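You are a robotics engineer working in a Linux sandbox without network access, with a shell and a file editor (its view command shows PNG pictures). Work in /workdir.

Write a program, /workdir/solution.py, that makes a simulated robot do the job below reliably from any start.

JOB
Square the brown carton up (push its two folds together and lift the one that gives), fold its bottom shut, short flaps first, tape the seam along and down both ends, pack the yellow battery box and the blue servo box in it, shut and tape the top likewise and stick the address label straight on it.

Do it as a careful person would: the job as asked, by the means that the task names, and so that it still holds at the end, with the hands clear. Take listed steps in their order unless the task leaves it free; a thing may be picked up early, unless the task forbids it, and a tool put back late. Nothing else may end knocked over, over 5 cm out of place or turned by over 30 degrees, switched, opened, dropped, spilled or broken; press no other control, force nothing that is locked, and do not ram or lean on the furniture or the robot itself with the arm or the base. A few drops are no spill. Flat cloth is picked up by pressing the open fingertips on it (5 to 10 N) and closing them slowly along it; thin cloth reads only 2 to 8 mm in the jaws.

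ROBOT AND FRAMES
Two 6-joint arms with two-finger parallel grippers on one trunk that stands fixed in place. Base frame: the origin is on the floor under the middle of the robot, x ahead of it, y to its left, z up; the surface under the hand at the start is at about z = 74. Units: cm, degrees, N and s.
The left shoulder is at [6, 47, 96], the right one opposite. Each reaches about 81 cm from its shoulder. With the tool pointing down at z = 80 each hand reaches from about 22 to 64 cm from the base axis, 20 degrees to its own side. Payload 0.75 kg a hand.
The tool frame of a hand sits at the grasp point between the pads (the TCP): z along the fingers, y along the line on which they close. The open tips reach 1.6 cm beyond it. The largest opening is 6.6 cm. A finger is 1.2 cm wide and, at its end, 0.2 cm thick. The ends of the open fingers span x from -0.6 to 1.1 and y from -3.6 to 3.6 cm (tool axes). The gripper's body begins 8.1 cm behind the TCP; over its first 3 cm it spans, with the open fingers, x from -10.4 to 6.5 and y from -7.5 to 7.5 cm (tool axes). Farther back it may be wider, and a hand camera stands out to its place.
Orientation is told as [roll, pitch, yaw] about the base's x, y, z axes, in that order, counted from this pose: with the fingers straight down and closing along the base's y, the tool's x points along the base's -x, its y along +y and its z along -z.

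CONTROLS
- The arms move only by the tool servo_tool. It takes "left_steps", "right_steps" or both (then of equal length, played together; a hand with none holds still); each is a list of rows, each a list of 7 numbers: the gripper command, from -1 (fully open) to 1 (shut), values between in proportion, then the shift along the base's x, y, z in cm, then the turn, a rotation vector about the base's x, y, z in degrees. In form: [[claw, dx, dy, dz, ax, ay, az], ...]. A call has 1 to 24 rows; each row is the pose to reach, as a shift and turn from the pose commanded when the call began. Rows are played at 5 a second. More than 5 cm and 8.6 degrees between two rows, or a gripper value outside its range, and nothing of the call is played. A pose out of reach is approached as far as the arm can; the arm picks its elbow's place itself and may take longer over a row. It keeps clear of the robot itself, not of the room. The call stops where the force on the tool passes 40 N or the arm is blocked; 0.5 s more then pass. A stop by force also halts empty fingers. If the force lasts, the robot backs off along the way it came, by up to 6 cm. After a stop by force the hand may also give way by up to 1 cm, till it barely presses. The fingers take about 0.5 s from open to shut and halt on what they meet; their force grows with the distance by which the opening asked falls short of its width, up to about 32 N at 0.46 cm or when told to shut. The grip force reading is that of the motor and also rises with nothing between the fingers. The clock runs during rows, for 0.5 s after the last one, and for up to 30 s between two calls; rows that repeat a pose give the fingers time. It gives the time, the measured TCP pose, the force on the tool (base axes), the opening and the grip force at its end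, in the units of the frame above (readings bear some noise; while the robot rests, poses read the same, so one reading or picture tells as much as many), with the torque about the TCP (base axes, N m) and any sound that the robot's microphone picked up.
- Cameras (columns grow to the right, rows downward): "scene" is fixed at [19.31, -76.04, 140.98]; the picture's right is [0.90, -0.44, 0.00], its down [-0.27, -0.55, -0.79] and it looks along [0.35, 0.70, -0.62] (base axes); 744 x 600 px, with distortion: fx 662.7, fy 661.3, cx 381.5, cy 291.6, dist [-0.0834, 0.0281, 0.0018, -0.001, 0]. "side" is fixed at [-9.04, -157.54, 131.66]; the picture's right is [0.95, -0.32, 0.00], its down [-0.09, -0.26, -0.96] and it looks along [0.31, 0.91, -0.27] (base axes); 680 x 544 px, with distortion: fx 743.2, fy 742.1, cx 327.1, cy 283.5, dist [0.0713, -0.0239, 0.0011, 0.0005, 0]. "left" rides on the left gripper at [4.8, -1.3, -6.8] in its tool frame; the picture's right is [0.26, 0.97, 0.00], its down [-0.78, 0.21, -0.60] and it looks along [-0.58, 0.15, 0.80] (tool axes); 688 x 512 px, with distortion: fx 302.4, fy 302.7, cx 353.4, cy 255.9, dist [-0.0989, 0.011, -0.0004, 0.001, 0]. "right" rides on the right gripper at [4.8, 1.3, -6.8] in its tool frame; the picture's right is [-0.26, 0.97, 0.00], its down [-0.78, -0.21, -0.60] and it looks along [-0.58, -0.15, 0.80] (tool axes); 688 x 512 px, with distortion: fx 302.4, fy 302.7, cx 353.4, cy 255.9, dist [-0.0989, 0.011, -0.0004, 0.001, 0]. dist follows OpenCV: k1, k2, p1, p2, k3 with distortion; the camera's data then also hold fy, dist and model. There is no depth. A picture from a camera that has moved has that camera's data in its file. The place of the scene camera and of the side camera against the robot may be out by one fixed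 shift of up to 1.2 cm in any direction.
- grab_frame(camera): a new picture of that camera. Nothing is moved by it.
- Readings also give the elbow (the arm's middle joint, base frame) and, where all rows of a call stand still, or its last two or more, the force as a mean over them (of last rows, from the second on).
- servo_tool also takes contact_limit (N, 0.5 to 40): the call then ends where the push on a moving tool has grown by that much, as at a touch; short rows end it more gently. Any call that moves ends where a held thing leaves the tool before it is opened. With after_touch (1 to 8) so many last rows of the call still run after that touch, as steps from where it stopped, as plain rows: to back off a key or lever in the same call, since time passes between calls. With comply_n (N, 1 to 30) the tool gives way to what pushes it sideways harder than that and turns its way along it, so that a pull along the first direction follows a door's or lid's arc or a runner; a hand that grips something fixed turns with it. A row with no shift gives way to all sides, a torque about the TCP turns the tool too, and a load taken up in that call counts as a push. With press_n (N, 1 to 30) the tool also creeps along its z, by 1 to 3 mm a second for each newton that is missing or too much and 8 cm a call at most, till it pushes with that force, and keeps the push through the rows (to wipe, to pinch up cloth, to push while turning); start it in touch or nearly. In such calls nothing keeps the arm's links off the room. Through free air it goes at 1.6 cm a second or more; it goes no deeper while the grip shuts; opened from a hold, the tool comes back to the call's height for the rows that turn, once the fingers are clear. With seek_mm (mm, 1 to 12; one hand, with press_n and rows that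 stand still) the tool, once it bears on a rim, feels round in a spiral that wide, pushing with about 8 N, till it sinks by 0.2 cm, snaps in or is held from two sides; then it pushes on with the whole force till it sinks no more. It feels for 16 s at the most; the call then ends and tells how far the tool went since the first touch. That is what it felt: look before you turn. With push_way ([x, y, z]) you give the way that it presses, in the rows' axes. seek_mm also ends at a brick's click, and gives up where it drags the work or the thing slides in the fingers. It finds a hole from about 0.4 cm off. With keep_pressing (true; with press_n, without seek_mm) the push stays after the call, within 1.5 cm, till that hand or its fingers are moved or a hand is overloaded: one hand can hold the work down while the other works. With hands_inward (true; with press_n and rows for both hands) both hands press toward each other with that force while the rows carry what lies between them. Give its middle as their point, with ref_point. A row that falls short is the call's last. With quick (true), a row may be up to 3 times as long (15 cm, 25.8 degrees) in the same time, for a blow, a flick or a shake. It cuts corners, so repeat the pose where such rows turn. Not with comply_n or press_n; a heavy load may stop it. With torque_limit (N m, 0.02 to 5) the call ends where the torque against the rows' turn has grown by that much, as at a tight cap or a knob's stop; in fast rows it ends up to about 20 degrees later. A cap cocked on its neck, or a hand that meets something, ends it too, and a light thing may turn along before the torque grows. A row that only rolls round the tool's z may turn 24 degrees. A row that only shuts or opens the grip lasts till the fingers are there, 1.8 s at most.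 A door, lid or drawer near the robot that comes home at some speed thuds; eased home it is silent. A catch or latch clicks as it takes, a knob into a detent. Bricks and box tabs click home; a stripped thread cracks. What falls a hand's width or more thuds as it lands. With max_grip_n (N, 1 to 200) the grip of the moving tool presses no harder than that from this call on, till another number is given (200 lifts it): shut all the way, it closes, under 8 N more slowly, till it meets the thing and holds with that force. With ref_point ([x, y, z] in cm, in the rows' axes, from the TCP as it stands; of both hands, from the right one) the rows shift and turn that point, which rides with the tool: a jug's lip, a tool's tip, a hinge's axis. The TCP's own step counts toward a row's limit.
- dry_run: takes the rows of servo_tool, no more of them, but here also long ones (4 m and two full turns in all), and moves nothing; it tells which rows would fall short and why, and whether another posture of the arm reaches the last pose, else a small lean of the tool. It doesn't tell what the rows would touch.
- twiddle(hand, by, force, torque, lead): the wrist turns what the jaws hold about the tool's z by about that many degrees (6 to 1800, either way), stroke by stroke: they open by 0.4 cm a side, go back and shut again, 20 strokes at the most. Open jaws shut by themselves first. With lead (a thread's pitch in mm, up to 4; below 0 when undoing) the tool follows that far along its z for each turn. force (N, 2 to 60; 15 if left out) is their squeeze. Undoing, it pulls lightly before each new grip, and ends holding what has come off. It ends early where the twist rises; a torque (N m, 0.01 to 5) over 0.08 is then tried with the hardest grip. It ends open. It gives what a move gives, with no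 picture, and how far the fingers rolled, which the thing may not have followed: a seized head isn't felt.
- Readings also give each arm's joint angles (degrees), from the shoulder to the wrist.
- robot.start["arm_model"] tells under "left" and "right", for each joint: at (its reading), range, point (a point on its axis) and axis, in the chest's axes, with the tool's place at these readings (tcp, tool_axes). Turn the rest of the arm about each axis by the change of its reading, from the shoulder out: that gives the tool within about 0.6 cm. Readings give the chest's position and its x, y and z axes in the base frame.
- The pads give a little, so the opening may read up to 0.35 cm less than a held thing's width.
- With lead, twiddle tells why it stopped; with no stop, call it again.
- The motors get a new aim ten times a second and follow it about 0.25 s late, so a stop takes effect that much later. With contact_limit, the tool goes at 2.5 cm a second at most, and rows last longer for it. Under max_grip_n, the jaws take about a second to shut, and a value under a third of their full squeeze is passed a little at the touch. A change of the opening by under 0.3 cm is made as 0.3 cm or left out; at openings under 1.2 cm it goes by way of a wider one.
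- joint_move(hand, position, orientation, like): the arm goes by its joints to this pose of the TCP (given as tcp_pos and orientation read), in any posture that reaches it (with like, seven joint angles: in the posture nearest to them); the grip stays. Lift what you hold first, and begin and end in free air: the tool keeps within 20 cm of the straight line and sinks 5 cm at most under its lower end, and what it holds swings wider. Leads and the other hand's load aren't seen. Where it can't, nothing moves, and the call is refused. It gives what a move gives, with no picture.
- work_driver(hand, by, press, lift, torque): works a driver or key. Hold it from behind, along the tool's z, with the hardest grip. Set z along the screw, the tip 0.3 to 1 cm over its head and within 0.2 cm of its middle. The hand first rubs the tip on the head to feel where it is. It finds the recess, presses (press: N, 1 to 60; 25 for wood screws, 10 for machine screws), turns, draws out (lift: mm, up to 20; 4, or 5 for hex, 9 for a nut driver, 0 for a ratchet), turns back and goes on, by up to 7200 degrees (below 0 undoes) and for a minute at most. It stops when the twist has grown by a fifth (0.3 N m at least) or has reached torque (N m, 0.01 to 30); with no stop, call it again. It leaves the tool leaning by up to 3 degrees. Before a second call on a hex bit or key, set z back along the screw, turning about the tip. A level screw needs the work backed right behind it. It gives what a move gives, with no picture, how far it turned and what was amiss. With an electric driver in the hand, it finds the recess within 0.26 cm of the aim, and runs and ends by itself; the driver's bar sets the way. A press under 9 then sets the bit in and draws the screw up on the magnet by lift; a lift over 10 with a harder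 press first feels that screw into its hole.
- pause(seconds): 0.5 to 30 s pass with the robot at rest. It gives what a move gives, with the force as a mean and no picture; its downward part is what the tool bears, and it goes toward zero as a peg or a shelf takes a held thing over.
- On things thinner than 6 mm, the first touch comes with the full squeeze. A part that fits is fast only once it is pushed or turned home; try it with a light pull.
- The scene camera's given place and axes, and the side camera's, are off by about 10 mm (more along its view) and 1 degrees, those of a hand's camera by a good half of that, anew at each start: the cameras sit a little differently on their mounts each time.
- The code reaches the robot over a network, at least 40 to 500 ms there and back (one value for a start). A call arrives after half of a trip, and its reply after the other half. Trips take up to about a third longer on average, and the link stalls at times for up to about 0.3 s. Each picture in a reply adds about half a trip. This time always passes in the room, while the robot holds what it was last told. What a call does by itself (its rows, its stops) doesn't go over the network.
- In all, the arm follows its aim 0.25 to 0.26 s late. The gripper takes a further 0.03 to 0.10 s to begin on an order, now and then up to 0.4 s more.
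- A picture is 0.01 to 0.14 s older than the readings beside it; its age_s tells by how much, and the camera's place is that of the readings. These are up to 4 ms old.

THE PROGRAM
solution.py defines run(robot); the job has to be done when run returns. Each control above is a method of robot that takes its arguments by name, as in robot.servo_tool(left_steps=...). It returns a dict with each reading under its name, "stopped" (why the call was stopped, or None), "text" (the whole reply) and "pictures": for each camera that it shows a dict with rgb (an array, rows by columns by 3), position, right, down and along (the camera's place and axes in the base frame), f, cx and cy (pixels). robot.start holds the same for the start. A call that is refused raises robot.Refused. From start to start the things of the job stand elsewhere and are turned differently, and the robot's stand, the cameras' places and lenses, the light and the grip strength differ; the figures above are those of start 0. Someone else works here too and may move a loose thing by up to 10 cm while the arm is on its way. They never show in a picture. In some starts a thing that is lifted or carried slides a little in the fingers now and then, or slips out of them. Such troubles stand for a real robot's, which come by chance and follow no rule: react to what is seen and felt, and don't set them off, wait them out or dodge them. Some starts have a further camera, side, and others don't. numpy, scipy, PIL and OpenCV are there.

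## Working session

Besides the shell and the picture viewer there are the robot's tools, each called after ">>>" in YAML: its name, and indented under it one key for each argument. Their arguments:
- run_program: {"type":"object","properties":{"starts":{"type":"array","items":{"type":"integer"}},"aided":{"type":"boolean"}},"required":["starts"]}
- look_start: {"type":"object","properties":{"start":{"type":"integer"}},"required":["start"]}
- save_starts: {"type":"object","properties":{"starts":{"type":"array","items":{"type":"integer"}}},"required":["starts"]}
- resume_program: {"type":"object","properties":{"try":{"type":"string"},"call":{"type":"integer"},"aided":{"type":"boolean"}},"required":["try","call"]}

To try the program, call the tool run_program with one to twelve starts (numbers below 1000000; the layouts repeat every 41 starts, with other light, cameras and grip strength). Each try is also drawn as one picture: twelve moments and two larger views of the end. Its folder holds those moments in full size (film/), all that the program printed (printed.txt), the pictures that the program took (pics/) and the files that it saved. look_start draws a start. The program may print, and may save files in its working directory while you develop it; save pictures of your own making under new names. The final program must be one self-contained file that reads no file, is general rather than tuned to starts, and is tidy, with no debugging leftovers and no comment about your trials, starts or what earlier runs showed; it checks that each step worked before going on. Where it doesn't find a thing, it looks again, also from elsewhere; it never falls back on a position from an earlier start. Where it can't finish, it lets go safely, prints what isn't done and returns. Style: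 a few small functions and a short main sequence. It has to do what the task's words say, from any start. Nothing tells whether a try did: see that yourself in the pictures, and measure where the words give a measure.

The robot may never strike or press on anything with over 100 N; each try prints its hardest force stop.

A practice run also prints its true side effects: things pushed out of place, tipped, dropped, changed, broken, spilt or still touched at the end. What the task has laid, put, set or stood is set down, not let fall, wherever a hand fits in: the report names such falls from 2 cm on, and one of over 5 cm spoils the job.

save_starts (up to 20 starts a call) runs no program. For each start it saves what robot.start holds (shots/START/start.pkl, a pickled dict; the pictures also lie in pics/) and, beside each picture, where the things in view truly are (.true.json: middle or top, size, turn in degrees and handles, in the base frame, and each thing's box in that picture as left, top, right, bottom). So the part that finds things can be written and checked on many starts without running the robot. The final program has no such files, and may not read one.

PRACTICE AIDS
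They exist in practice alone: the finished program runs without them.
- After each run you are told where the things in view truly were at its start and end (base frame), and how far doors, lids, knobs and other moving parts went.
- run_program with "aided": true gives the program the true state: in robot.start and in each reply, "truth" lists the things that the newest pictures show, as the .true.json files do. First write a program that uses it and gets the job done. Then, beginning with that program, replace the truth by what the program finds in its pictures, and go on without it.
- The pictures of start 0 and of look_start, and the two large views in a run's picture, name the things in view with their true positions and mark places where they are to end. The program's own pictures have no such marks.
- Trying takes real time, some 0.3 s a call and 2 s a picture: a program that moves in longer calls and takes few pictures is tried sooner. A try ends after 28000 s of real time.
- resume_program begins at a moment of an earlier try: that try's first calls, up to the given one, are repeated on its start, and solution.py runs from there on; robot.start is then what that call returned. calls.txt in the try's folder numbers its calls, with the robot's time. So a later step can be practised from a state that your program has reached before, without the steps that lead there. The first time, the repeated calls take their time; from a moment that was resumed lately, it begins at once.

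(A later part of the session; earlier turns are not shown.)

View /workdir/v/a.png

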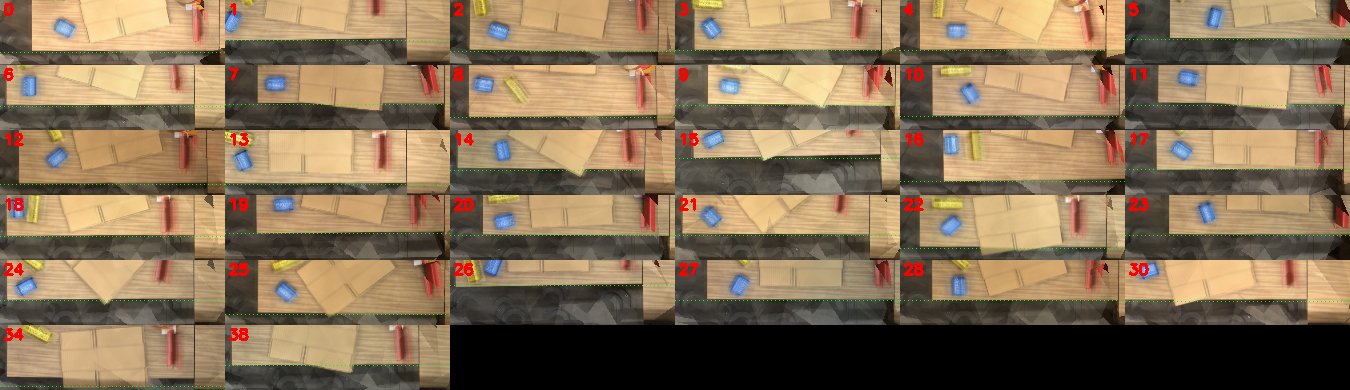

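```bash
cd /workdir && grep -v "^   fits\|CKPT\|hop" runs/124_start220/log.txt | cut -c1-190 | sed -n 8,100p
```

```text
   seen gun [ 55.36 -38.47   1.22] err [0.11 0.15] 1.0 z 76.9
   seen gun [ 44.99 -57.51   0.42] err [ 0.16 -0.18] -0.8 z 76.9
== 2 moving the boxes aside (t=271)
   seen blue [ 37.99  14.25 114.17] err [-0.06  0.01] -0.0 z 75.4
   grasp [(np.float64(5.1), 'left', (0, 0.0), 0), (np.float64(5.8), 'left', (0, 0.0), 0)]
   landed left 0.13 aim -0.16 F 1.1 2.1
   seen blue [31.82 -0.02 29.5 ] err [-0.13  0.06] -0.7 z 75.4
   grasp [(np.float64(0.2), 'right', (0, 0.0), 0), (np.float64(0.7), 'right', (0, 0.0), 0)]
   landed right -0.14 aim -0.16 F 3.4 4.1
   seen yellow [ 51.4    9.03 152.79] err [-0.06  0.01] -0.4 z 75.7
   grasp [(np.float64(6.1), 'left', (0, -2.05), 0), (np.float64(6.3), 'left', (-15, 0.0), 0)]
   landed left -0.07 aim -0.16 F 0.3 1.9
   seen yellow [33.59 -0.04 29.72] err [-0.06  0.01] -0.5 z 75.7
   grasp [(np.float64(0.1), 'right', (0, 0.0), 0), (np.float64(0.8), 'right', (0, 0.0), 0)]
   landed right -0.08 aim -0.16 F 1.3 0.5
== 3 squaring the carton up (t=504)
[191] seen R(6.9 -9.3 18.6) lag(-0.2 -0.2 -0.2) F(-2 8 -0) lw=2 C(44.2 -9.8 74.2) -67 t0
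[196] pressed R(11.8 0.2 1.3) lag(0.2 -0.2 -1.1) F(3 -14 19) lw=2 C(44.3 -9.8 74.2) -66 t0
[199] dragged R(8.5 -2.0 1.3) lag(-0.5 -0.8 -1.1) F(7 -5 12) lw=2 C(40.6 -7.9 74.2) -65 t0
[209] seen R(7.7 -9.8 18.5) lag(-0.0 0.1 -0.3) F(-0 8 -0) lw=2 C(40.4 -7.8 74.2) -65 t0
   confirm [ 0.43 -0.52 -0.13] 0.92
   landed right 0.04 aim -0.38 F 3.2 24.1
[236] at edge L(3.1 -1.5 1.0) lag(-1.1 -0.5 -2.5) F(-4 -0 13) R(13.1 -9.5 2.1) lag(0.0 0.2 -0.1) F(1 -7 4) lw=2 C(41.0 -8.7 74.2) -64 t0
[238] flap 15 L(3.1 -1.4 1.0) lag(-1.1 -0.6 -2.5) F(-5 -0 13) R(13.2 -9.0 3.9) lag(-0.1 0.4 0.5) F(1 -4 -13) bbf=-16 lw=2 C(41.1 -8.7 74.2) -64 t0
[240] flap 30 L(3.2 -1.3 1.0) lag(-1.2 -0.7 -2.5) F(-2 1 13) R(13.2 -8.4 5.6) lag(-0.1 0.4 0.6) F(0 -3 -11) bbf=-30 lw=2 C(41.1 -8.7 74.2) -64 t0
[242] flap 45 L(3.2 -1.3 1.0) lag(-1.2 -0.7 -2.5) F(-1 -0 13) R(13.3 -7.3 6.9) lag(-0.2 0.5 0.7) F(1 -3 -13) bbf=-43 lw=2 C(41.1 -8.6 74.2) -63 t0
[244] flap 55 L(3.1 -1.2 1.0) lag(-1.1 -0.8 -2.5) F(-2 1 12) R(13.3 -6.4 7.6) lag(-0.2 0.6 0.8) F(1 -4 -12) bbf=-52 lw=2 C(41.2 -8.6 74.2) -63 t0
[246] flap off L(3.2 -1.2 1.0) lag(-1.2 -0.8 -2.5) F(-2 0 13) R(13.5 -12.2 4.3) lag(0.1 -0.0 -0.2) F(-1 5 -7) bbf=-25 lw=2 C(41.2 -8.6 74.2) -63 t0
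[250] in L(3.2 -1.2 1.0) lag(-1.2 -0.8 -2.5) F(-2 1 12) R(19.1 -9.3 1.2) lag(0.1 0.1 0.1) F(-1 -4 2) bbf=-25 lw=2 C(41.2 -8.6 74.2) -63 t0
   landed right 0.01 aim -0.27 F 2.7 9.9
[260] pinned L(1.8 -1.7 3.7) lag(0.2 -0.3 -0.1) F(6 0 -4) R(19.2 -9.0 0.4) lag(-0.0 -0.2 -0.3) F(1 -5 10) bbf=-25 lw=2 C(40.6 -7.9 74.5) -63 t2
   landed left -0.17 aim -0.82 F 1.8 12.6
[278] ready L(-8.3 -4.0 2.6) lag(-0.0 0.1 -0.0) F(6 1 -5) R(19.1 -8.8 0.4) lag(0.0 -0.4 -0.3) F(0 -3 7) bbf=-25 lw=2 C(40.6 -7.9 74.5) -63 t2
[280] under L(-6.0 -3.6 2.9) lag(0.2 -0.3 0.3) F(-10 -1 2) R(19.3 -8.8 0.4) lag(-0.2 -0.4 -0.3) F(2 -1 5) bbf=-25 lw=4 C(41.1 -8.8 74.9) -63 t4
[282] lifted L(-2.6 -3.8 12.8) lag(0.2 -0.1 0.4) F(-10 -1 -1) R(19.3 -8.7 0.4) lag(-0.2 -0.4 -0.3) F(2 -1 6) bbf=-25 lw=34 C(42.0 -10.4 79.9) -63 t34
[284] lowered L(-10.0 -3.8 3.5) lag(0.1 -0.1 -0.0) F(8 1 -5) R(19.3 -8.8 0.4) lag(-0.1 -0.4 -0.3) F(2 -1 5) bbf=-25 lw=9 C(41.2 -9.0 75.7) -63 t9
[286] out L(-10.1 -3.8 3.6) lag(0.2 -0.1 -0.1) F(7 1 -5) R(19.3 -13.6 2.7) lag(-0.2 0.1 0.1) F(1 4 -7) bbf=-25 lw=8 C(41.3 -8.9 74.2) -64 t0
[301] seen R(8.1 -10.5 19.2) lag(-0.1 0.1 0.1) F(-0 8 -1) bbf=-25 lw=9 C(41.3 -8.9 74.2) -64 t0
[308] closed in L(-10.4 -0.5 1.0) lag(0.1 -0.0 0.0) F(-5 -1 4) R(23.7 -0.5 1.5) lag(-0.0 -0.0 0.1) F(3 10 -4) bbf=-25 lw=9 C(41.2 -8.4 74.2) -64 t0
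[310] at 30 L(-10.3 -0.5 1.0) lag(0.0 -0.0 0.0) F(-4 -1 4) R(22.0 -0.7 5.6) lag(-0.0 0.2 0.2) F(1 7 -5) bbf=-25 lw=12 C(41.1 -8.1 74.2) -64 t0
[312] at 60 L(-10.3 -0.5 1.0) lag(-0.0 -0.0 0.0) F(-4 -0 4) R(17.3 -0.6 11.1) lag(-0.1 0.1 -0.0) F(0 -0 -5) bbf=-25 lw=12 C(41.2 -8.2 74.2) -64 t0
[314] at 80 L(-10.3 -0.5 1.0) lag(-0.0 -0.0 0.0) F(-3 -1 3) R(13.1 -0.4 12.9) lag(-0.1 -0.1 -0.0) F(2 -7 -1) bbf=-25 lw=12 C(41.2 -8.2 74.2) -64 t0
[316] at 97 L(-10.2 -0.5 1.0) lag(-0.1 -0.0 -0.0) F(-3 0 3) R(9.2 -0.6 13.1) lag(0.1 0.1 0.1) F(5 -11 -0) bbf=-25 lw=12 C(41.2 -8.2 74.2) -64 t0
[318] L away L(-23.4 3.4 16.1) lag(-0.0 0.1 -0.1) F(6 3 -3) R(9.2 -0.5 13.2) lag(0.1 -0.0 0.1) F(3 -6 1) bbf=-25 lw=11 C(41.2 -8.2 74.2) -64 t0
[320] at 115 L(-23.5 3.4 16.1) lag(0.1 0.1 -0.1) F(5 2 -2) R(5.2 -0.4 12.1) lag(-0.0 -0.1 0.2) F(6 -11 0) bbf=-25 lw=11 C(41.2 -8.2 74.2) -64 t0
[322] at 125 L(-23.6 3.3 16.1) lag(0.2 0.1 -0.1) F(5 2 -2) R(3.1 -0.5 10.9) lag(-0.1 -0.0 0.2) F(7 -12 1) bbf=-25 lw=11 C(41.2 -8.2 74.2) -64 t0
[324] at 130 L(-23.6 3.3 16.1) lag(0.2 0.1 -0.1) F(4 3 -2) R(2.2 -0.5 10.2) lag(-0.1 -0.0 0.2) F(9 -12 0) bbf=-25 lw=11 C(41.2 -8.2 74.2) -64 t0
[326] at 135 L(-23.6 3.3 16.2) lag(0.2 0.1 -0.1) F(5 1 -2) R(1.3 -0.5 9.2) lag(-0.1 -0.0 0.3) F(8 -13 1) bbf=-25 lw=11 C(41.2 -8.2 74.2) -64 t0
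[328] back L(-23.6 3.3 16.2) lag(0.2 0.1 -0.2) F(3 2 -3) R(13.9 -0.5 16.0) lag(-0.1 0.0 0.0) F(-3 11 -0) bbf=-25 lw=11 C(41.2 -8.2 74.2) -64 t0
[341] seen bbf=-25 lw=11 C(41.2 -8.2 74.2) -64 t0
[348] closed in L(-10.2 -0.6 0.9) lag(-0.1 0.1 0.1) F(-6 -1 4) R(23.7 -0.5 2.0) lag(-0.1 -0.0 -0.0) F(3 11 -3) bbf=-25 lw=11 C(41.0 -7.7 74.2) -65 t0
[350] at 30 L(-10.2 -0.6 0.9) lag(-0.1 0.1 0.1) F(-7 -2 4) R(22.6 -0.6 5.8) lag(-0.6 0.1 -0.1) F(4 8 -4) bbf=-25 lw=23 C(41.0 -7.6 74.4) -65 t1
[352] at 60 L(-10.2 -0.6 0.9) lag(-0.1 0.1 0.1) F(-8 -1 7) R(18.1 -0.4 11.3) lag(-0.8 -0.1 -0.2) F(4 -2 -3) bbf=-25 lw=56 C(41.1 -7.8 74.2) -65 t0
[354] at 80 L(-10.2 -0.5 0.8) lag(-0.1 0.0 0.2) F(-8 0 4) R(13.7 -0.3 13.6) lag(-0.8 -0.2 -0.6) F(6 -9 5) bbf=-25 lw=78 C(41.3 -8.1 74.2) -65 t0
[356] at 97 L(-10.3 -0.5 0.8) lag(-0.0 0.0 0.3) F(-5 -0 2) R(9.6 -0.2 14.0) lag(-0.3 -0.3 -0.7) F(6 -10 5) bbf=-25 lw=97 C(41.5 -8.2 74.2) -65 t0
[358] L away L(-23.5 3.3 16.0) lag(0.1 0.1 -0.0) F(6 3 -4) R(9.6 -0.2 13.9) lag(-0.3 -0.3 -0.7) F(4 -9 6) bbf=-25 lw=97 C(41.5 -8.2 74.2) -65 t0
[360] at 115 L(-23.7 3.2 16.2) lag(0.3 0.2 -0.1) F(5 4 -3) R(5.1 -0.3 12.7) lag(0.0 -0.2 -0.4) F(5 -12 5) bbf=-25 lw=117 C(41.4 -8.2 74.2) -65 t0
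[362] at 125 L(-23.7 3.2 16.2) lag(0.3 0.2 -0.2) F(5 2 -4) R(3.0 -0.4 11.5) lag(0.1 -0.1 -0.3) F(6 -11 4) bbf=-25 lw=128 C(41.4 -8.4 74.2) -64 t0
[364] at 130 L(-23.7 3.2 16.2) lag(0.3 0.2 -0.2) F(4 3 -3) R(2.0 -0.4 10.6) lag(0.1 -0.1 -0.2) F(8 -12 3) bbf=-25 lw=133 C(41.4 -8.4 74.2) -64 t0
[366] at 135 L(-23.8 3.2 16.2) lag(0.3 0.2 -0.2) F(4 2 -3) R(1.5 -0.3 10.2) lag(-0.3 -0.2 -0.7) F(11 -16 8) bbf=-25 lw=135 C(41.4 -8.2 74.2) -65 t0
[368] back L(-23.7 3.2 16.2) lag(0.3 0.2 -0.2) F(3 1 -3) R(13.9 -0.3 16.0) lag(-0.1 -0.2 -0.0) F(-3 13 0) bbf=-25 lw=87 C(41.2 -8.0 74.2) -64 t0
[381] seen bbf=-25 lw=87 C(41.2 -8.0 74.2) -64 t0
== 4 standing it up (t=895)
[390] seen bbf=-25 lw=87 C(41.2 -8.0 74.2) -64 t0
   skew 0
[396] pinched 0.26 [  63.4    9.2  131.1 -105.2   37.1   45.8] R(0.8 -6.9 16.2) lag(-0.1 -0.2 -0.2) F(3 -6 3) bbf=-29 lw=87 C(41.2 -8.0 74.2) -64 t1
[398] tilt 15 [ 56.6   1.6 114.8 -32.6  37.1 -34. ] R(-0.2 -1.1 21.6) lag(-0.3 0.0 0.1) F(0 1 -5) bbf=-31 lw=86 C(36.4 -10.5 78.1) -63 t20
[400] tilt 30 [ 51.1   9.2  91.7  -6.5  65.2 -62.1] R(-0.1 -0.3 24.5) lag(-0.0 -0.0 0.1) F(2 -8 -2) bbf=-31 ftf=1 lw=85 C(31.8 -13.0 81.5) -61 t40
[402] tilt 50 [ 46.5  27.5  60.1   3.1 100.  -72.4] bbf=-26 ftf=1 lw=85 C(26.6 -16.8 86.9) -58 t69
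[404] tilt 67 [ 45.6  36.1  50.5   4.9 109.3 -74.8] R(0.1 0.8 23.4) lag(-0.1 -0.0 0.3) F(3 -15 -6) bbf=-26 ftf=1 lw=85 C(25.6 -18.1 86.7) -56 t77
[406] tilt 79 [ 45.4  39.6  47.2   3.  102.6 -75.6] R(0.1 4.6 21.5) lag(-0.1 -0.1 0.4) F(3 -13 -2) bbf=-17 lw=85 C(28.6 -16.1 85.5) -55 t81
[408] tilt 90 [ 45.   40.3  49.7   1.5  92.5 -76.1] R(0.4 7.5 19.4) lag(-0.4 -0.1 0.1) F(-0 6 13) bbf=-2 btf=2 lw=84 C(30.6 -14.8 85.6) -55 t90
   standing [ 36.71 -11.31 -55.13  84.75   2.04   0.82 -20.43  -0.38] 0.8
[419] seen bbf=-14 btf=2 lw=84 C(30.5 -14.8 85.6) -55 t90
== 5 folding the short bottom flaps (t=979)
   standing [ 36.71 -11.32 -55.04  84.64   1.76   0.65 -21.38  -0.2 ] 0.81
[428] seen bbf=-14 btf=2 lw=84 C(30.5 -14.8 85.6) -55 t90
[438] near L(-4.6 0.2 16.1) lag(-0.6 -0.2 -1.3) F(15 -3 4) R(10.2 0.1 19.5) lag(0.0 -0.1 -0.2) F(-2 2 1) bbf=-14 btf=2 lbf=103 lw=89 C(30.9 -15.3 85.6) -55 t90
[443] over L(-9.4 1.4 22.9) lag(-0.3 0.1 -0.4) F(-2 1 -2) R(10.2 0.1 19.5) lag(-0.0 -0.1 -0.3) F(-1 2 -0) bbf=-14 lbf=54 lw=89 C(30.9 -15.5 85.6) -54 t90
[445] down L(-10.0 1.5 12.7) lag(-0.0 0.0 0.0) F(-8 1 2) R(10.2 0.1 19.5) lag(-0.0 -0.1 -0.3) F(-0 1 0) bbf=-14 lbf=134 lw=89 C(30.9 -15.5 85.6) -54 t90
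[447] closed 0.84 L(-10.1 1.5 11.9) lag(0.1 -0.0 0.8) F(-2 0 1) R(9.9 0.1 19.5) lag(0.2 -0.1 -0.3) F(-2 3 -0) bbf=-14 lbf=172 lw=89 C(30.7 -15.2 85.8) -54 t90
[452] far L(-8.3 1.4 13.1) lag(0.0 0.1 0.4) F(-5 1 1) R(4.6 0.1 15.1) lag(0.5 -0.1 -0.4) F(-2 3 6) bbf=-14 ftf=2 lbf=120 lw=87 rbf=124 C(30.5 -15.0 85.6) -54 t90
[455] over L(-8.3 1.4 13.1) lag(0.0 0.1 0.5) F(-5 1 0) R(9.7 1.5 22.3) lag(0.1 0.0 0.1) F(2 11 2) bbf=-14 ftf=2 lbf=121 lw=87 rbf=66 C(30.5 -15.2 85.6) -54 t90
[457] down L(-8.3 1.4 13.1) lag(0.0 0.1 0.5) F(-4 1 2) R(10.0 1.7 13.3) lag(-0.0 -0.2 -0.6) F(-0 3 7) bbf=-14 ftf=1 lbf=122 lw=87 rbf=129 C(30.5 -15.1 85.6) -54 t90
[459] closed 0.81 L(-8.3 1.4 13.0) lag(-0.0 0.1 0.5) F(-3 1 1) R(10.0 1.6 12.9) lag(-0.0 -0.1 -0.1) F(-0 0 5) bbf=-14 ftf=1 lbf=124 lw=88 rbf=163 C(30.7 -15.6 85.6) -54 t90
[464] off L(-9.1 1.2 24.6) lag(-0.2 0.3 0.5) F(-14 2 -5) bbf=-14 ftf=1 lbf=98 lw=88 rbf=96 C(30.6 -15.4 85.6) -54 t90
   standing [ 36.49 -11.44 -54.07  87.49   0.14  96.97 -16.88  97.44] 0.92
[476] seen bbf=-14 ftf=1 lbf=98 lw=88 rbf=96 C(30.6 -15.4 85.6) -54 t90
== 6 shutting and taping the bottom (t=1114)
   standing [ 36.52 -11.54 -54.09  86.26   2.21  96.3  -16.85  96.22] 0.94
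[485] seen bbf=-14 ftf=1 lbf=98 lw=88 rbf=96 C(30.6 -15.4 85.6) -54 t90
[490] turned R(3.8 -6.2 19.8) lag(0.1 0.0 0.2) F(-1 0 5) bbf=-14 lbf=97 lw=87 rbf=96 C(33.9 -18.2 85.7) -21 t90
   standing [ 36.64 -11.75 -20.66  87.26   1.92  96.47 -17.13  97.44] 0.93
```

```bash
cd /workdir && for s in 216 220 222 208 223 233; do echo "## $s"; grep -B3 -A1 "closed in" runs/124_start$s/log.txt | grep -v "^--\|hop\|CKPT" | cut -c1-170; done
```

```text
## 216
   fits [ 40.13  -8.74 -59.64   7.89  -8.35] 0.83 [ 40.13  -8.72 -59.63   7.72  -9.81] 0.82
[307] seen R(7.9 -10.6 19.2) lag(0.2 0.1 0.1) F(0 7 -1) bbf=-21 lw=8 C(39.8 -9.0 74.2) -59 t0
[315] closed in L(-10.3 -0.6 1.0) lag(0.0 0.1 0.0) F(-6 0 4) R(23.5 -0.1 1.6) lag(0.2 -0.4 -0.2) F(3 11 -3) bbf=-21 lw=8 C(39.7 -8.4 74.2) -59 t0
[317] at 30 L(-10.3 -0.6 1.0) lag(-0.0 0.1 0.1) F(-5 -1 4) R(21.7 -0.5 6.0) lag(0.3 -0.0 -0.2) F(1 9 -2) bbf=-21 lw=10 C(39.5 -8.1 74.2) -59 t0
   fits [ 43.68 -13.51 -66.08  96.5  -15.22] 0.21 [ 39.49  -8.09 -59.56  10.47 -16.85] 0.89
[348] seen bbf=-21 lw=10 C(39.5 -8.2 74.2) -59 t0
[357] closed in L(-10.3 -0.4 0.8) lag(-0.0 -0.1 0.2) F(-5 -0 4) R(23.6 -0.3 2.1) lag(0.0 -0.2 -0.2) F(3 10 -4) bbf=-21 lw=10 C(39.3 -7.7 74.2) -59 t0
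[359] at 30 L(-10.3 -0.4 0.8) lag(-0.0 -0.1 0.2) F(-5 0 4) R(22.0 -0.4 5.8) lag(-0.0 -0.1 -0.0) F(2 9 -3) bbf=-21 lw=10 C(39.2 -7.5 74.2) -59 t0
   fits [ 39.37  -7.94 -60.51  72.92 -32.44] 0.28 [ 39.21  -7.54 -59.83  11.41 -17.01] 0.88
[390] seen bbf=-21 lw=10 C(39.2 -7.6 74.2) -59 t0
[399] closed in L(-10.2 -0.3 1.3) lag(-0.1 -0.2 -0.3) F(-6 -0 4) R(23.4 -0.4 2.1) lag(0.1 -0.1 -0.0) F(2 10 -4) bbf=-21 lw=10 C(38.9 -7.2 74.2) -59 t0
[401] at 30 L(-10.1 -0.3 1.3) lag(-0.2 -0.2 -0.3) F(-4 -0 3) R(21.8 -0.6 5.7) lag(0.2 0.1 0.0) F(2 10 -2) bbf=-21 lw=10 C(38.6 -6.7 74.2) -59 t0
   fits [ 38.64  -6.74 -59.85  71.76 -30.25] 0.28 [ 38.44  -6.35 -59.79  10.53 -18.88] 0.89
[432] seen bbf=-21 lw=10 C(38.4 -6.4 74.2) -59 t0
[440] closed in L(-10.3 -0.4 0.9) lag(-0.0 -0.1 0.1) F(-5 -1 4) R(23.5 -0.4 1.9) lag(0.1 -0.1 -0.0) F(2 10 -4) bbf=-21 lw=10 C(38.3 -5.9 74.2) -59 t0
[442] at 30 L(-10.2 -0.4 0.9) lag(-0.1 -0.1 0.1) F(-4 0 4) R(21.8 -0.7 5.6) lag(0.1 0.2 0.2) F(1 5 -3) bbf=-21 lw=10 C(38.1 -5.7 74.2) -59 t0
[473] seen bbf=-21 lw=10 C(38.1 -5.7 74.2) -59 t0
   fits [ 46.38 -17.07 -60.12  92.99 -32.12] 0.41 [ 38.05  -5.65 -60.11  10.7  -19.33] 0.87 [ 38.1   -5.68 -59.91  10.81 -18.9 ] 0.89 [ 38.12  -5.67 -59.91  10.67 -18.28]
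[473] seen bbf=-21 lw=10 C(38.1 -5.7 74.2) -59 t0
[482] closed in L(-10.2 -0.4 0.9) lag(-0.1 -0.1 0.1) F(-4 0 2) R(23.7 -0.4 2.0) lag(-0.1 -0.1 -0.1) F(1 9 -4) bbf=-21 lw=10 C(38.0 -5.4 74.2) -60 t0
[484] at 30 L(-10.2 -0.4 0.9) lag(-0.1 -0.1 0.1) F(-4 -1 3) R(21.9 -0.6 5.6) lag(0.1 0.1 0.2) F(0 5 -4) bbf=-21 lw=10 C(37.8 -5.0 74.2) -59 t0
[515] seen bbf=-21 lw=10 C(37.8 -5.1 74.2) -59 t0
   fits [ 46.13 -16.42 -60.25  93.25 -53.48] 0.43 [ 38.07  -5.42 -60.89  72.76 -29.62] 0.35 [ 37.81  -5.08 -59.85  10.2  -18.53] 0.89 [ 37.8   -5.06 -59.94  10.48 -18.41]
[515] seen bbf=-21 lw=10 C(37.8 -5.1 74.2) -59 t0
[524] closed in L(-9.9 -0.4 1.4) lag(-0.4 -0.1 -0.4) F(-6 -0 3) R(23.7 -0.7 1.9) lag(-0.1 0.2 -0.0) F(2 9 -4) bbf=-21 lw=10 C(37.7 -4.7 74.2) -60 t0
[526] at 30 L(-9.9 -0.4 1.4) lag(-0.4 -0.1 -0.4) F(-4 -1 3) R(22.1 -0.8 5.7) lag(-0.2 0.3 0.0) F(1 8 -4) bbf=-21 lw=10 C(37.5 -4.3 74.2) -60 t0
   fits [ 37.92  -3.96 -60.54   8.85 -63.55] 0.75 [ 37.31  -4.34 -63.11  16.21 -86.56] 0.53
[557] seen bbf=-21 lw=10 C(37.5 -4.3 74.2) -60 t0
[565] closed in L(-10.2 -0.3 0.8) lag(-0.1 -0.2 0.2) F(-5 -0 3) R(23.6 -0.3 1.6) lag(0.0 -0.2 -0.1) F(2 10 -4) bbf=-21 lw=10 C(37.3 -3.9 74.2) -60 t0
[567] at 30 L(-10.2 -0.4 0.8) lag(-0.1 -0.1 0.2) F(-6 -1 5) R(22.6 -0.7 5.8) lag(-0.6 0.2 -0.0) F(4 -0 -4) bbf=-21 lw=20 C(37.1 -3.8 74.6) -60 t3
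## 220
   fits [ 41.37  -8.88 -64.18   9.2   -2.1 ] 0.93 [ 41.36  -8.87 -64.08   9.09  -3.29] 0.91
[301] seen R(8.1 -10.5 19.2) lag(-0.1 0.1 0.1) F(-0 8 -1) bbf=-25 lw=9 C(41.3 -8.9 74.2) -64 t0
[308] closed in L(-10.4 -0.5 1.0) lag(0.1 -0.0 0.0) F(-5 -1 4) R(23.7 -0.5 1.5) lag(-0.0 -0.0 0.1) F(3 10 -4) bbf=-25 lw=9 C(41.2 -8.4 74.2) -64 t0
[310] at 30 L(-10.3 -0.5 1.0) lag(0.0 -0.0 0.0) F(-4 -1 4) R(22.0 -0.7 5.6) lag(-0.0 0.2 0.2) F(1 7 -5) bbf=-25 lw=12 C(41.1 -8.1 74.2) -64 t0
   fits [ 41.24  -8.66 -63.85  72.77 -33.84] 0.26 [ 41.39  -8.03 -64.51  10.98  17.12] 0.89
[341] seen bbf=-25 lw=11 C(41.2 -8.2 74.2) -64 t0
[348] closed in L(-10.2 -0.6 0.9) lag(-0.1 0.1 0.1) F(-6 -1 4) R(23.7 -0.5 2.0) lag(-0.1 -0.0 -0.0) F(3 11 -3) bbf=-25 lw=11 C(41.0 -7.7 74.2) -65 t0
[350] at 30 L(-10.2 -0.6 0.9) lag(-0.1 0.1 0.1) F(-7 -2 4) R(22.6 -0.6 5.8) lag(-0.6 0.1 -0.1) F(4 8 -4) bbf=-25 lw=23 C(41.0 -7.6 74.4) -65 t1
## 222
   fits [ 40.3   -8.71 -58.19   8.93 -16.29] 0.87 [ 40.3   -8.69 -58.22   8.96 -16.42] 0.86
[250] seen R(8.0 -10.6 19.3) lag(0.1 0.1 -0.1) F(-0 6 -1) bbf=-22 lw=8 C(40.2 -8.7 74.2) -58 t0
[259] closed in L(-10.4 -0.4 1.1) lag(0.1 -0.1 -0.1) F(-6 0 3) R(24.4 -0.3 1.7) lag(-0.2 -0.2 -0.3) F(3 10 -3) bbf=-22 lw=8 C(39.9 -8.5 74.2) -58 t0
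[261] at 30 L(-10.3 -0.4 1.1) lag(0.0 -0.1 -0.1) F(-5 0 4) R(22.6 -0.6 6.1) lag(-0.2 0.1 -0.3) F(2 7 -3) bbf=-22 lw=9 C(39.6 -8.1 74.2) -58 t0
   fits [ 39.98  -8.55 -58.14  72.85 -28.83] 0.29 [  39.76   -8.12  -57.6    10.38 -355.19] 0.78
[293] seen bbf=-22 lw=9 C(39.7 -8.2 74.2) -58 t0
[300] closed in L(-10.3 -0.5 1.0) lag(-0.0 0.0 -0.0) F(-6 -0 3) R(24.1 -0.3 2.0) lag(-0.0 -0.2 -0.2) F(3 10 -3) bbf=-22 lw=10 C(39.2 -7.8 74.2) -57 t0
[302] at 30 L(-10.2 -0.5 1.0) lag(-0.1 0.0 -0.0) F(-7 0 3) R(23.1 -0.4 6.1) lag(-0.7 -0.1 -0.3) F(5 8 -2) bbf=-22 lw=22 C(39.2 -7.7 74.5) -58 t2
## 208
   fits [ 39.71  -8.41 -59.53   8.66 -13.83] 0.90 [ 39.7   -8.41 -59.58   8.73 -16.99] 0.88
[267] seen R(8.2 -10.5 19.2) lag(-0.1 0.1 0.1) F(0 8 -1) bbf=-21 lw=8 C(39.8 -8.4 74.2) -60 t0
[275] closed in L(-10.3 -0.5 1.0) lag(-0.0 -0.0 -0.0) F(-6 -0 3) R(23.5 -0.5 1.5) lag(0.1 0.0 -0.0) F(3 10 -3) bbf=-21 lw=8 C(39.4 -7.9 74.2) -59 t0
[277] at 30 L(-10.3 -0.5 1.0) lag(-0.0 -0.0 0.0) F(-7 -0 5) R(22.5 -0.5 5.7) lag(-0.5 0.0 0.1) F(6 9 -4) bbf=-21 lw=21 C(39.4 -7.9 74.4) -59 t1
## 223
   fits [ 40.06  -8.89 -59.5    9.29 -18.38] 0.89 [ 40.07  -8.89 -59.44   9.24  -7.89] 0.88
[387] seen R(8.1 -10.7 19.3) lag(-0.0 0.2 -0.0) F(-0 5 -2) bbf=-25 lw=8 C(40.1 -8.8 74.2) -59 t0
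[396] closed in L(-10.3 -0.4 0.9) lag(-0.0 -0.1 0.1) F(-7 -0 3) R(23.6 -0.5 1.6) lag(0.0 -0.0 0.0) F(4 9 -3) bbf=-25 lw=8 C(39.8 -8.4 74.2) -59 t0
[398] at 30 L(-10.3 -0.4 0.9) lag(0.0 -0.1 0.2) F(-10 0 5) R(22.5 -0.6 5.8) lag(-0.6 0.1 -0.1) F(6 9 -2) bbf=-25 lw=25 C(39.8 -8.5 74.3) -59 t0
## 233
   fits [ 40.95  -8.5  -60.21   7.97 -13.86] 0.87 [ 40.94  -8.49 -60.22   7.96  -8.41] 0.87
[259] seen R(8.1 -10.6 19.3) lag(-0.0 0.1 -0.0) F(0 7 -1) bbf=-22 lw=8 C(40.7 -8.8 74.2) -60 t0
[268] closed in L(-10.3 -0.5 1.0) lag(0.0 -0.0 0.1) F(-6 -0 4) R(23.7 -0.6 1.1) lag(0.0 0.1 0.3) F(4 11 -3) bbf=-22 lw=8 C(40.5 -8.2 74.2) -60 t0
[270] at 30 L(-10.3 -0.5 0.9) lag(0.0 -0.0 0.1) F(-8 -1 4) R(22.6 -0.8 5.4) lag(-0.7 0.3 0.3) F(6 9 -4) bbf=-22 lw=21 C(40.4 -8.0 74.5) -60 t2
```

```bash
cd /workdir && sed -n '/== 3/,/closed in/p' runs/124_start223/log.txt | grep -v "hop\|CKPT\|flap [134]" | cut -c1-190; for s in 208 209 212 216 222 224 232 233; do grep -h "pinned\|lifted\| out " runs/124_start$s/log.txt | sed 's/L(.*) R(/R(/' | cut -c1-130; done
```

```text
== 3 squaring the carton up (t=428)
   fits [ 40.74  -4.62 -73.96   3.2    1.88] 0.83 [ 40.73  -4.6  -73.92   3.2    1.89] 0.83
[187] seen R(6.9 -9.3 18.8) lag(0.1 -0.2 -0.4) F(-4 7 -1) lw=2 C(40.9 -4.4 74.2) -73 t0
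[191] pressed R(12.0 0.1 1.1) lag(-0.0 -0.1 -0.9) F(5 -10 18) lw=2 C(41.0 -4.3 74.2) -73 t0
[194] dragged R(14.6 0.7 1.2) lag(-0.4 -0.9 -1.0) F(7 -6 10) lw=2 C(39.6 -7.3 74.2) -60 t0
   fits [ 39.35  -7.29 -61.18   3.38   2.17] 0.86 [ 39.36  -7.28 -61.18   3.35   1.9 ] 0.86
[204] seen R(7.3 -9.7 18.8) lag(-0.0 0.1 -0.1) F(-1 6 -1) lw=2 C(39.5 -7.1 74.2) -61 t0
   confirm [ 0.33 -0.73  0.13] 0.88
   landed right -0.0 aim -0.38 F 4.8 18.1
[230] at edge L(3.1 -1.9 1.2) lag(-1.1 -0.1 -2.1) F(-3 1 13) R(13.2 -9.5 2.0) lag(0.1 -0.0 -0.0) F(2 -11 7) lw=2 C(40.0 -7.9 74.2) -60 t0
[238] flap 55 L(3.2 -1.5 1.2) lag(-1.2 -0.5 -2.2) F(-1 2 12) R(13.4 -6.5 7.4) lag(-0.1 0.5 0.9) F(1 -5 -12) bbf=-50 lw=2 C(40.4 -7.7 74.2) -58 t0
[240] flap off L(3.2 -1.5 1.2) lag(-1.2 -0.5 -2.1) F(-1 2 12) R(13.6 -12.4 4.0) lag(0.2 -0.1 0.0) F(-0 3 -6) bbf=-22 lw=2 C(40.4 -7.7 74.2) -58 t0
[243] in L(3.2 -1.5 1.2) lag(-1.2 -0.5 -2.1) F(-1 1 12) R(19.2 -9.0 1.5) lag(0.1 -0.3 -0.2) F(-1 -3 4) bbf=-22 lw=2 C(40.3 -7.7 74.2) -58 t0
   landed right 0.55 aim 0.28 F 3.8 4.8
[248] pinned L(1.9 -2.1 4.3) lag(0.1 0.1 -0.3) F(11 2 -6) R(19.2 -9.0 1.0) lag(0.1 -0.3 -0.3) F(0 -3 5) bbf=-22 lw=2 C(39.9 -7.2 74.2) -58 t0
   landed left -0.0 aim -0.6 F 2.8 11.7
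[261] ready L(-8.2 -4.5 2.8) lag(-0.0 0.2 -0.1) F(-4 -0 2) R(19.3 -8.8 1.0) lag(0.1 -0.5 -0.3) F(0 -0 4) bbf=-22 lw=2 C(39.9 -7.2 74.2) -58 t0
[263] under L(-5.8 -4.2 3.3) lag(0.1 -0.1 0.2) F(-9 -1 2) R(19.3 -8.8 1.0) lag(0.1 -0.5 -0.3) F(-0 -0 3) bbf=-22 lw=2 C(40.4 -8.6 74.5) -55 t2
[265] lifted L(-2.4 -4.3 13.0) lag(0.1 -0.0 0.3) F(-7 0 -1) R(19.3 -8.8 1.0) lag(0.1 -0.5 -0.3) F(0 0 2) bbf=-22 lw=2 C(40.5 -8.8 74.2) -54 t0
[267] lowered L(-9.7 -4.2 3.5) lag(-0.1 -0.1 0.1) F(8 2 -4) R(19.3 -8.8 0.9) lag(0.1 -0.5 -0.3) F(-0 0 3) bbf=-22 lw=2 C(40.5 -8.8 74.2) -54 t0
[269] out L(-9.8 -4.2 3.5) lag(-0.0 -0.1 0.2) F(6 0 -5) R(19.3 -13.6 2.7) lag(0.0 -0.1 0.1) F(1 4 -6) bbf=-22 lw=2 C(40.5 -8.8 74.2) -54 t0
   fits [ 40.41  -8.89 -55.1    2.87 -15.16] 0.88 [ 40.4   -8.88 -55.04   2.75 -15.  ] 0.87
[284] seen R(8.2 -10.7 19.3) lag(-0.1 0.2 -0.1) F(0 7 -1) bbf=-22 lw=2 C(40.5 -8.8 74.2) -54 t0
[291] pressed R(11.8 0.2 1.1) lag(0.2 -0.2 -0.9) F(1 -3 16) bbf=-22 lw=2 C(40.5 -8.7 74.3) -54 t1
[294] dragged R(10.6 -1.6 1.1) lag(-0.4 -0.5 -0.9) F(4 -3 11) bbf=-22 lw=2 C(39.1 -7.7 74.3) -59 t1
   fits [ 38.79  -7.64 -60.17   3.05  -6.2 ] 0.85 [ 38.79  -7.61 -60.22   3.05 -18.85] 0.90
[304] seen R(7.4 -9.6 18.9) lag(-0.1 0.0 -0.3) F(-1 7 -0) bbf=-22 lw=2 C(38.9 -7.6 74.2) -60 t0
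   confirm [ 0.17 -0.65  0.17] 0.79
   landed right 0.03 aim -0.38 F -2.7 13.7
[328] at edge L(2.8 -2.0 1.2) lag(-0.8 0.0 -1.8) F(-7 -0 12) R(13.2 -9.5 2.3) lag(0.0 -0.2 -0.3) F(-1 -4 3) bbf=-21 lw=2 C(39.2 -8.3 74.2) -59 t0
[336] flap 55 L(3.0 -1.7 1.2) lag(-1.0 -0.3 -1.9) F(-3 0 11) R(13.4 -6.7 7.6) lag(-0.2 0.5 0.8) F(1 -4 -12) bbf=-53 lw=2 C(39.5 -8.1 74.2) -58 t0
[338] flap off L(3.0 -1.7 1.2) lag(-1.0 -0.3 -1.8) F(-3 2 10) R(13.6 -12.6 4.1) lag(0.0 0.0 -0.1) F(0 5 -6) bbf=-25 lw=2 C(39.5 -8.1 74.2) -58 t0
[342] in L(3.0 -1.7 1.2) lag(-1.0 -0.3 -1.8) F(-4 1 11) R(19.2 -9.5 1.2) lag(0.0 0.1 0.1) F(-0 -3 4) bbf=-25 lw=2 C(39.5 -8.1 74.2) -58 t0
   landed right 0.01 aim -0.27 F 2.7 10.1
[352] pinned L(1.9 -2.1 4.4) lag(0.1 0.1 -0.0) F(6 0 -4) R(19.1 -9.2 0.4) lag(0.1 -0.2 -0.3) F(-1 -3 10) bbf=-25 lw=2 C(39.0 -7.7 74.5) -58 t2
   landed left -0.04 aim -0.6 F 5.0 11.9
[364] ready L(-8.5 -4.5 2.8) lag(0.1 -0.0 -0.1) F(-7 -0 5) R(19.1 -9.1 0.4) lag(0.0 -0.3 -0.3) F(-0 -3 7) bbf=-25 lw=2 C(39.0 -7.7 74.5) -58 t2
[366] under L(-6.1 -4.6 3.1) lag(0.2 0.1 0.3) F(-11 -1 1) R(19.3 -9.1 0.4) lag(-0.1 -0.3 -0.3) F(0 -1 5) bbf=-25 lw=4 C(39.6 -8.6 75.0) -58 t4
[368] lifted L(-2.7 -4.5 12.4) lag(0.2 0.0 0.8) F(-7 -0 -3) R(19.3 -9.0 0.4) lag(-0.1 -0.4 -0.3) F(-0 -2 8) bbf=-25 lw=33 C(40.7 -10.1 79.6) -58 t33
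[370] lowered L(-9.9 -4.6 3.5) lag(-0.1 0.1 0.1) F(8 1 -6) R(19.3 -9.0 0.4) lag(-0.1 -0.4 -0.3) F(1 -2 8) bbf=-25 lw=8 C(40.0 -8.9 75.5) -59 t8
[372] out L(-10.0 -4.6 3.6) lag(0.0 0.1 0.0) F(7 -0 -6) R(19.3 -14.1 2.6) lag(-0.1 0.2 0.2) F(1 4 -7) bbf=-25 lw=7 C(40.0 -8.8 74.2) -60 t0
   fits [ 40.06  -8.89 -59.5    9.29 -18.38] 0.89 [ 40.07  -8.89 -59.44   9.24  -7.89] 0.88
[387] seen R(8.1 -10.7 19.3) lag(-0.0 0.2 -0.0) F(-0 5 -2) bbf=-25 lw=8 C(40.1 -8.8 74.2) -59 t0
[396] closed in L(-10.3 -0.4 0.9) lag(-0.0 -0.1 0.1) F(-7 -0 3) R(23.6 -0.5 1.6) lag(0.0 -0.0 0.0) F(4 9 -3) bbf=-25 lw=8 C(39.8 -8.4 74.2) -59 t0
[231] pinned R(18.9 -9.1 0.3) lag(0.2 -0.3 -0.3) F(0 -6 14) bbf=-21 lw=2 C(39.3 -7.9 74.5) -59 t2
[248] lifted R(19.2 -8.8 0.4) lag(-0.1 -0.6 -0.4) F(3 -2 9) bbf=-21 lw=33 rbf=2 C(40.4 -9.9 79.8) -58 t33
[252] out R(19.0 -14.0 2.3) lag(0.0 0.3 0.5) F(-2 3 -8) bbf=-21 lw=8 C(39.8 -8.4 74.2) -60 t0
[986] out L(29.5 -9.6 87.8) lag(0.0 0.0 -0.2) F(1 -11 -4) w 1.01 q(83 42 76 -67 55 14) label(36.4 -11.9 83.5) -109.8 t0 age 0 {'si
[286] pinned R(19.1 -8.9 0.4) lag(0.0 -0.4 -0.3) F(-0 -6 12) bbf=-24 btf=-2 lw=2 lsr=7 C(39.5 -8.5 74.6) -58 t2
[304] lifted R(19.4 -8.6 0.5) lag(-0.3 -0.6 -0.3) F(0 -2 7) bbf=-24 lw=34 lsr=7 rbf=2 C(40.7 -10.4 80.0) -57 t35
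[308] out R(19.2 -13.7 2.5) lag(-0.0 -0.0 0.3) F(-1 3 -8) bbf=-24 btf=-1 fbf=1 lw=8 lsr=7 C(40.1 -8.9 74.2) -59 t0
[1040] out L(29.5 -10.0 87.6) lag(0.1 -0.0 -0.0) F(2 -11 -3) w 1.0 q(83 42 75 -66 53 4) label(36.2 -12.2 83.5) -110.4 t0 age 0 {'s
[231] pinned R(19.1 -8.8 0.6) lag(0.1 -0.4 -0.3) F(1 -2 5) bbf=-24 lw=2 C(39.6 -7.9 74.5) -57 t2
[247] lifted R(19.2 -8.5 0.7) lag(0.0 -0.6 -0.3) F(1 -0 4) bbf=-24 lw=33 C(41.1 -10.5 79.8) -58 t33
[251] out R(19.1 -13.3 2.9) lag(0.1 -0.2 -0.1) F(-1 5 -8) bbf=-24 lw=8 C(40.5 -9.1 74.2) -58 t0
[986] out L(30.7 -9.2 87.2) lag(-0.1 -0.0 -0.1) F(2 -11 -3) w 1.01 q(81 42 78 -67 51 11) label(36.7 -11.6 83.5) -111.0 t0 age 0 {'
[270] pinned R(19.2 -9.0 0.3) lag(0.1 -0.2 -0.4) F(0 -4 10) bbf=-21 lw=2 C(39.2 -8.1 74.5) -57 t2
[288] lifted R(19.3 -8.8 0.3) lag(-0.0 -0.5 -0.3) F(1 -2 6) bbf=-21 lw=33 C(40.5 -10.5 79.7) -57 t33
[292] out R(19.2 -13.9 2.5) lag(0.1 0.2 0.3) F(0 4 -7) bbf=-21 lw=8 C(39.8 -9.0 74.2) -59 t0
[1313] out L(29.7 -10.2 87.2) lag(0.0 -0.3 0.0) F(2 -10 -4) w 1.0 q(83 43 75 -69 54 6) label(35.9 -12.5 83.8) -110.4 t0 age 0 {'si
[212] pinned R(19.1 -9.1 0.6) lag(0.0 -0.1 -0.3) F(0 -3 6) bbf=-22 lw=2 C(39.5 -7.9 74.5) -57 t2
[231] lifted R(19.3 -8.8 0.6) lag(-0.1 -0.3 -0.3) F(0 -1 6) bbf=-22 lw=34 rbf=1 C(40.9 -10.2 80.0) -57 t34
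[235] out R(19.2 -13.8 2.7) lag(-0.1 0.2 0.1) F(-1 4 -7) bbf=-22 lw=8 C(40.2 -8.7 74.2) -58 t0
[1013] out L(30.1 -10.0 87.3) lag(0.0 -0.2 -0.2) F(2 -9 -4) w 1.01 q(82 44 74 -64 52 4) label(36.1 -12.1 83.8) -108.7 t0 age 0 {'s
[240] pinned R(19.4 -9.0 0.5) lag(0.0 -0.1 -0.3) F(0 -4 9) bbf=-23 lw=2 C(39.9 -7.7 74.5) -57 t2
[256] lifted R(19.7 -8.7 0.5) lag(-0.2 -0.4 -0.3) F(1 -0 5) bbf=-23 lw=34 C(41.7 -10.4 79.8) -57 t34
[260] out R(19.5 -13.5 2.7) lag(-0.0 0.0 0.1) F(-1 4 -8) bbf=-23 lw=8 C(40.8 -9.0 74.2) -58 t0
[1004] out L(30.6 -9.3 87.5) lag(-0.2 0.0 -0.3) F(2 -12 -4) w 1.03 q(81 42 76 -66 52 12) label(36.6 -11.9 83.5) -110.2 t0 age 0 {'
[214] pinned R(19.1 -9.0 0.5) lag(0.3 -0.2 -0.3) F(-1 -5 13) bbf=-25 lw=2 C(39.4 -8.3 74.5) -59 t2
[235] lifted R(19.7 -8.8 0.4) lag(-0.3 -0.5 -0.3) F(1 -2 10) bbf=-25 lw=35 C(40.9 -10.8 80.1) -59 t35
[239] out R(19.3 -14.0 2.3) lag(0.1 0.4 0.5) F(-0 3 -8) bbf=-25 lw=8 C(40.1 -9.2 74.2) -60 t0
[980] out L(29.4 -9.5 88.0) lag(-0.2 -0.1 -0.3) F(3 -10 -3) w 1.01 q(81 42 75 -61 54 11) label(35.9 -11.8 83.7) -109.0 t0 age 0 {'
[219] pinned R(19.3 -8.9 0.3) lag(0.1 -0.3 -0.3) F(-1 -2 9) bbf=-22 lw=2 C(39.9 -7.8 74.5) -58 t2
[240] lifted R(19.4 -8.7 0.3) lag(0.0 -0.5 -0.3) F(1 -2 6) bbf=-22 lw=34 C(41.5 -10.2 79.9) -59 t34
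[244] out R(19.2 -14.0 2.4) lag(0.2 0.4 0.4) F(-1 3 -8) bbf=-22 lw=8 C(40.7 -8.8 74.2) -60 t0
[1135] out L(30.6 -9.9 87.3) lag(-0.2 -0.2 0.0) F(2 -9 -3) w 1.01 q(82 43 74 -67 51 10) label(36.6 -11.9 83.5) -110.8 t0 age 0 {'s
```

```bash
cd /workdir && dmesg 2>/dev/null | tail -5; cat /sys/fs/cgroup/memory.events 2>/dev/null; cat /sys/fs/cgroup/memory.max /sys/fs/cgroup/memory.peak 2>/dev/null; free -m; ls -la --time-style=full-iso runs/124_start225 | cut -c24-120 | tail -22; df -h /workdir | tail -1; du -sh runs; sed -n 1,49p src/c_fit.py
```

```text
               total        used        free      shared  buff/cache   available
Mem:            3984         351        3022          13         857        3633
Swap:              0           0           0

ent     4096 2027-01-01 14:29:53.833404427 +0000 .
ent     4096 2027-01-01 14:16:19.789370092 +0000 ..
ent 14815668 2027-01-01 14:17:36.333373321 +0000 00_survey.pk
ent     7743 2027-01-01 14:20:34.013227962 +0000 01_ck_s0_T198.3.pk
ent  1063187 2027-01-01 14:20:41.719480424 +0000 02_look.pk
ent  1063197 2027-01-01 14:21:17.871275112 +0000 03_look.pk
ent     7750 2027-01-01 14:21:20.675115797 +0000 04_ck_s1_T238.0.pk
ent  1063099 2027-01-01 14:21:34.713487468 +0000 05_look.pk
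ent  1063118 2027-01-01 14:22:27.117385586 +0000 06_look.pk
ent  1063126 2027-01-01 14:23:46.859215826 +0000 07_look.pk
ent     7725 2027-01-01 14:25:37.454991231 +0000 08_ck_s2_T415.3.pk
ent  2121092 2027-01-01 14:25:57.529394460 +0000 09_look.pk
ent     7729 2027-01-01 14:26:57.246216952 +0000 10_ck_s2_T451.2.pk
ent  2121092 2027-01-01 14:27:34.114568362 +0000 11_look.pk
ent     4065 1970-01-01 00:00:00.000000000 +0000 calls.txt
ent     4096 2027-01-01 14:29:53.761404424 +0000 film
ent  1363299 1970-01-01 00:00:00.000000000 +0000 film.png
ent     2872 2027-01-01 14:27:44.291442191 +0000 log.txt
ent     4096 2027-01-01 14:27:34.095891849 +0000 pics
ent        0 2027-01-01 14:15:51.884039438 +0000 printed.txt
ent   103227 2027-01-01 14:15:51.411489410 +0000 solution.py
/dev/vda        252G   14G   68G  17% /
12G	runs


# ---------------------------------------------------------------- fitting shapes to pictures

def edge_field(rgb, clear, blur):
    """Where a picture has edges and which way they run: the cosine and sine of twice their normal's angle."""
    image = cv2.GaussianBlur(np.log(rgb.astype(np.float32) + 15), (0, 0), 0.8)
    dy, dx = np.gradient(image, axis=(0, 1))
    energy = cv2.GaussianBlur((dx * dx + dy * dy).mean(2), (0, 0), 1.6) + 0.009 ** 2
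    field = np.stack([(dx * dx - dy * dy).mean(2), (2 * dx * dy).mean(2)], -1) * (clear / energy)[..., None]
    return cv2.GaussianBlur(field, (0, 0), blur) * np.float32(np.sqrt(1 + blur ** 2 / 2))


def hidden(eye, points, faces):
    """Which points the faces (parallelograms) hide from the eye."""
    a, b = faces[:, 1] - faces[:, 0], faces[:, 3] - faces[:, 0]
    frames = np.linalg.inv(np.stack([a, b, np.cross(a, b) / np.linalg.norm(np.cross(a, b), axis=1)[:, None]], -1))
    e = np.einsum('fij,fj->fi', frames, eye - faces[:, 0])
    p = np.einsum('fij,nfj->nfi', frames, points[:, None] - faces[:, 0])
    t = e[:, 2] / (e[:, 2] - p[..., 2] + 1e-9)
    hit = e[:, :2] + t[..., None] * (p[..., :2] - e[:, :2])
    return ((t > 0) & (t < 0.998) & (hit > 0).all(-1) & (hit < 1).all(-1)).any(1)


def agreement(views, shape, guess, spacing):
    """Gives a function that scores many poses near the guess by how well the shape's edges lie on the views' edges,
    and the number of places at which it compares them."""
    faces = shape(guess[None])[0]
    ends = np.roll(faces, -1, 1).reshape(-1, 3)
    counts = np.round(np.linalg.norm(ends - faces.reshape(-1, 3), axis=1) / spacing).astype(int)
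    edge = np.repeat(np.arange(len(counts)), counts)
    part = np.concatenate([(np.arange(n) + 0.5) / max(n, 1) for n in counts])[:, None]

    def marks(x):
        faces = shape(x)
        a, b = (f.reshape(len(x), -1, 3)[:, edge] for f in (faces, np.roll(faces, -1, 2)))
        return (a + part * (b - a)).astype(np.float32), (b - a).astype(np.float32)

    points = marks(guess[None])[0][0]
    shown = [v.sees(points) & ~hidden(v.p, points, faces) for v in views]

    def score(x, blur):
        if len(x) > 1000:
            return np.concatenate([score(x[i:i + 1000], blur) for i in range(0, len(x), 1000)])
        points, ways = marks(x)
        total = np.zeros(len(x))
        for v, seen in zip(views, shown):
            if seen.any():
                here = v.project(points[:, seen])
```

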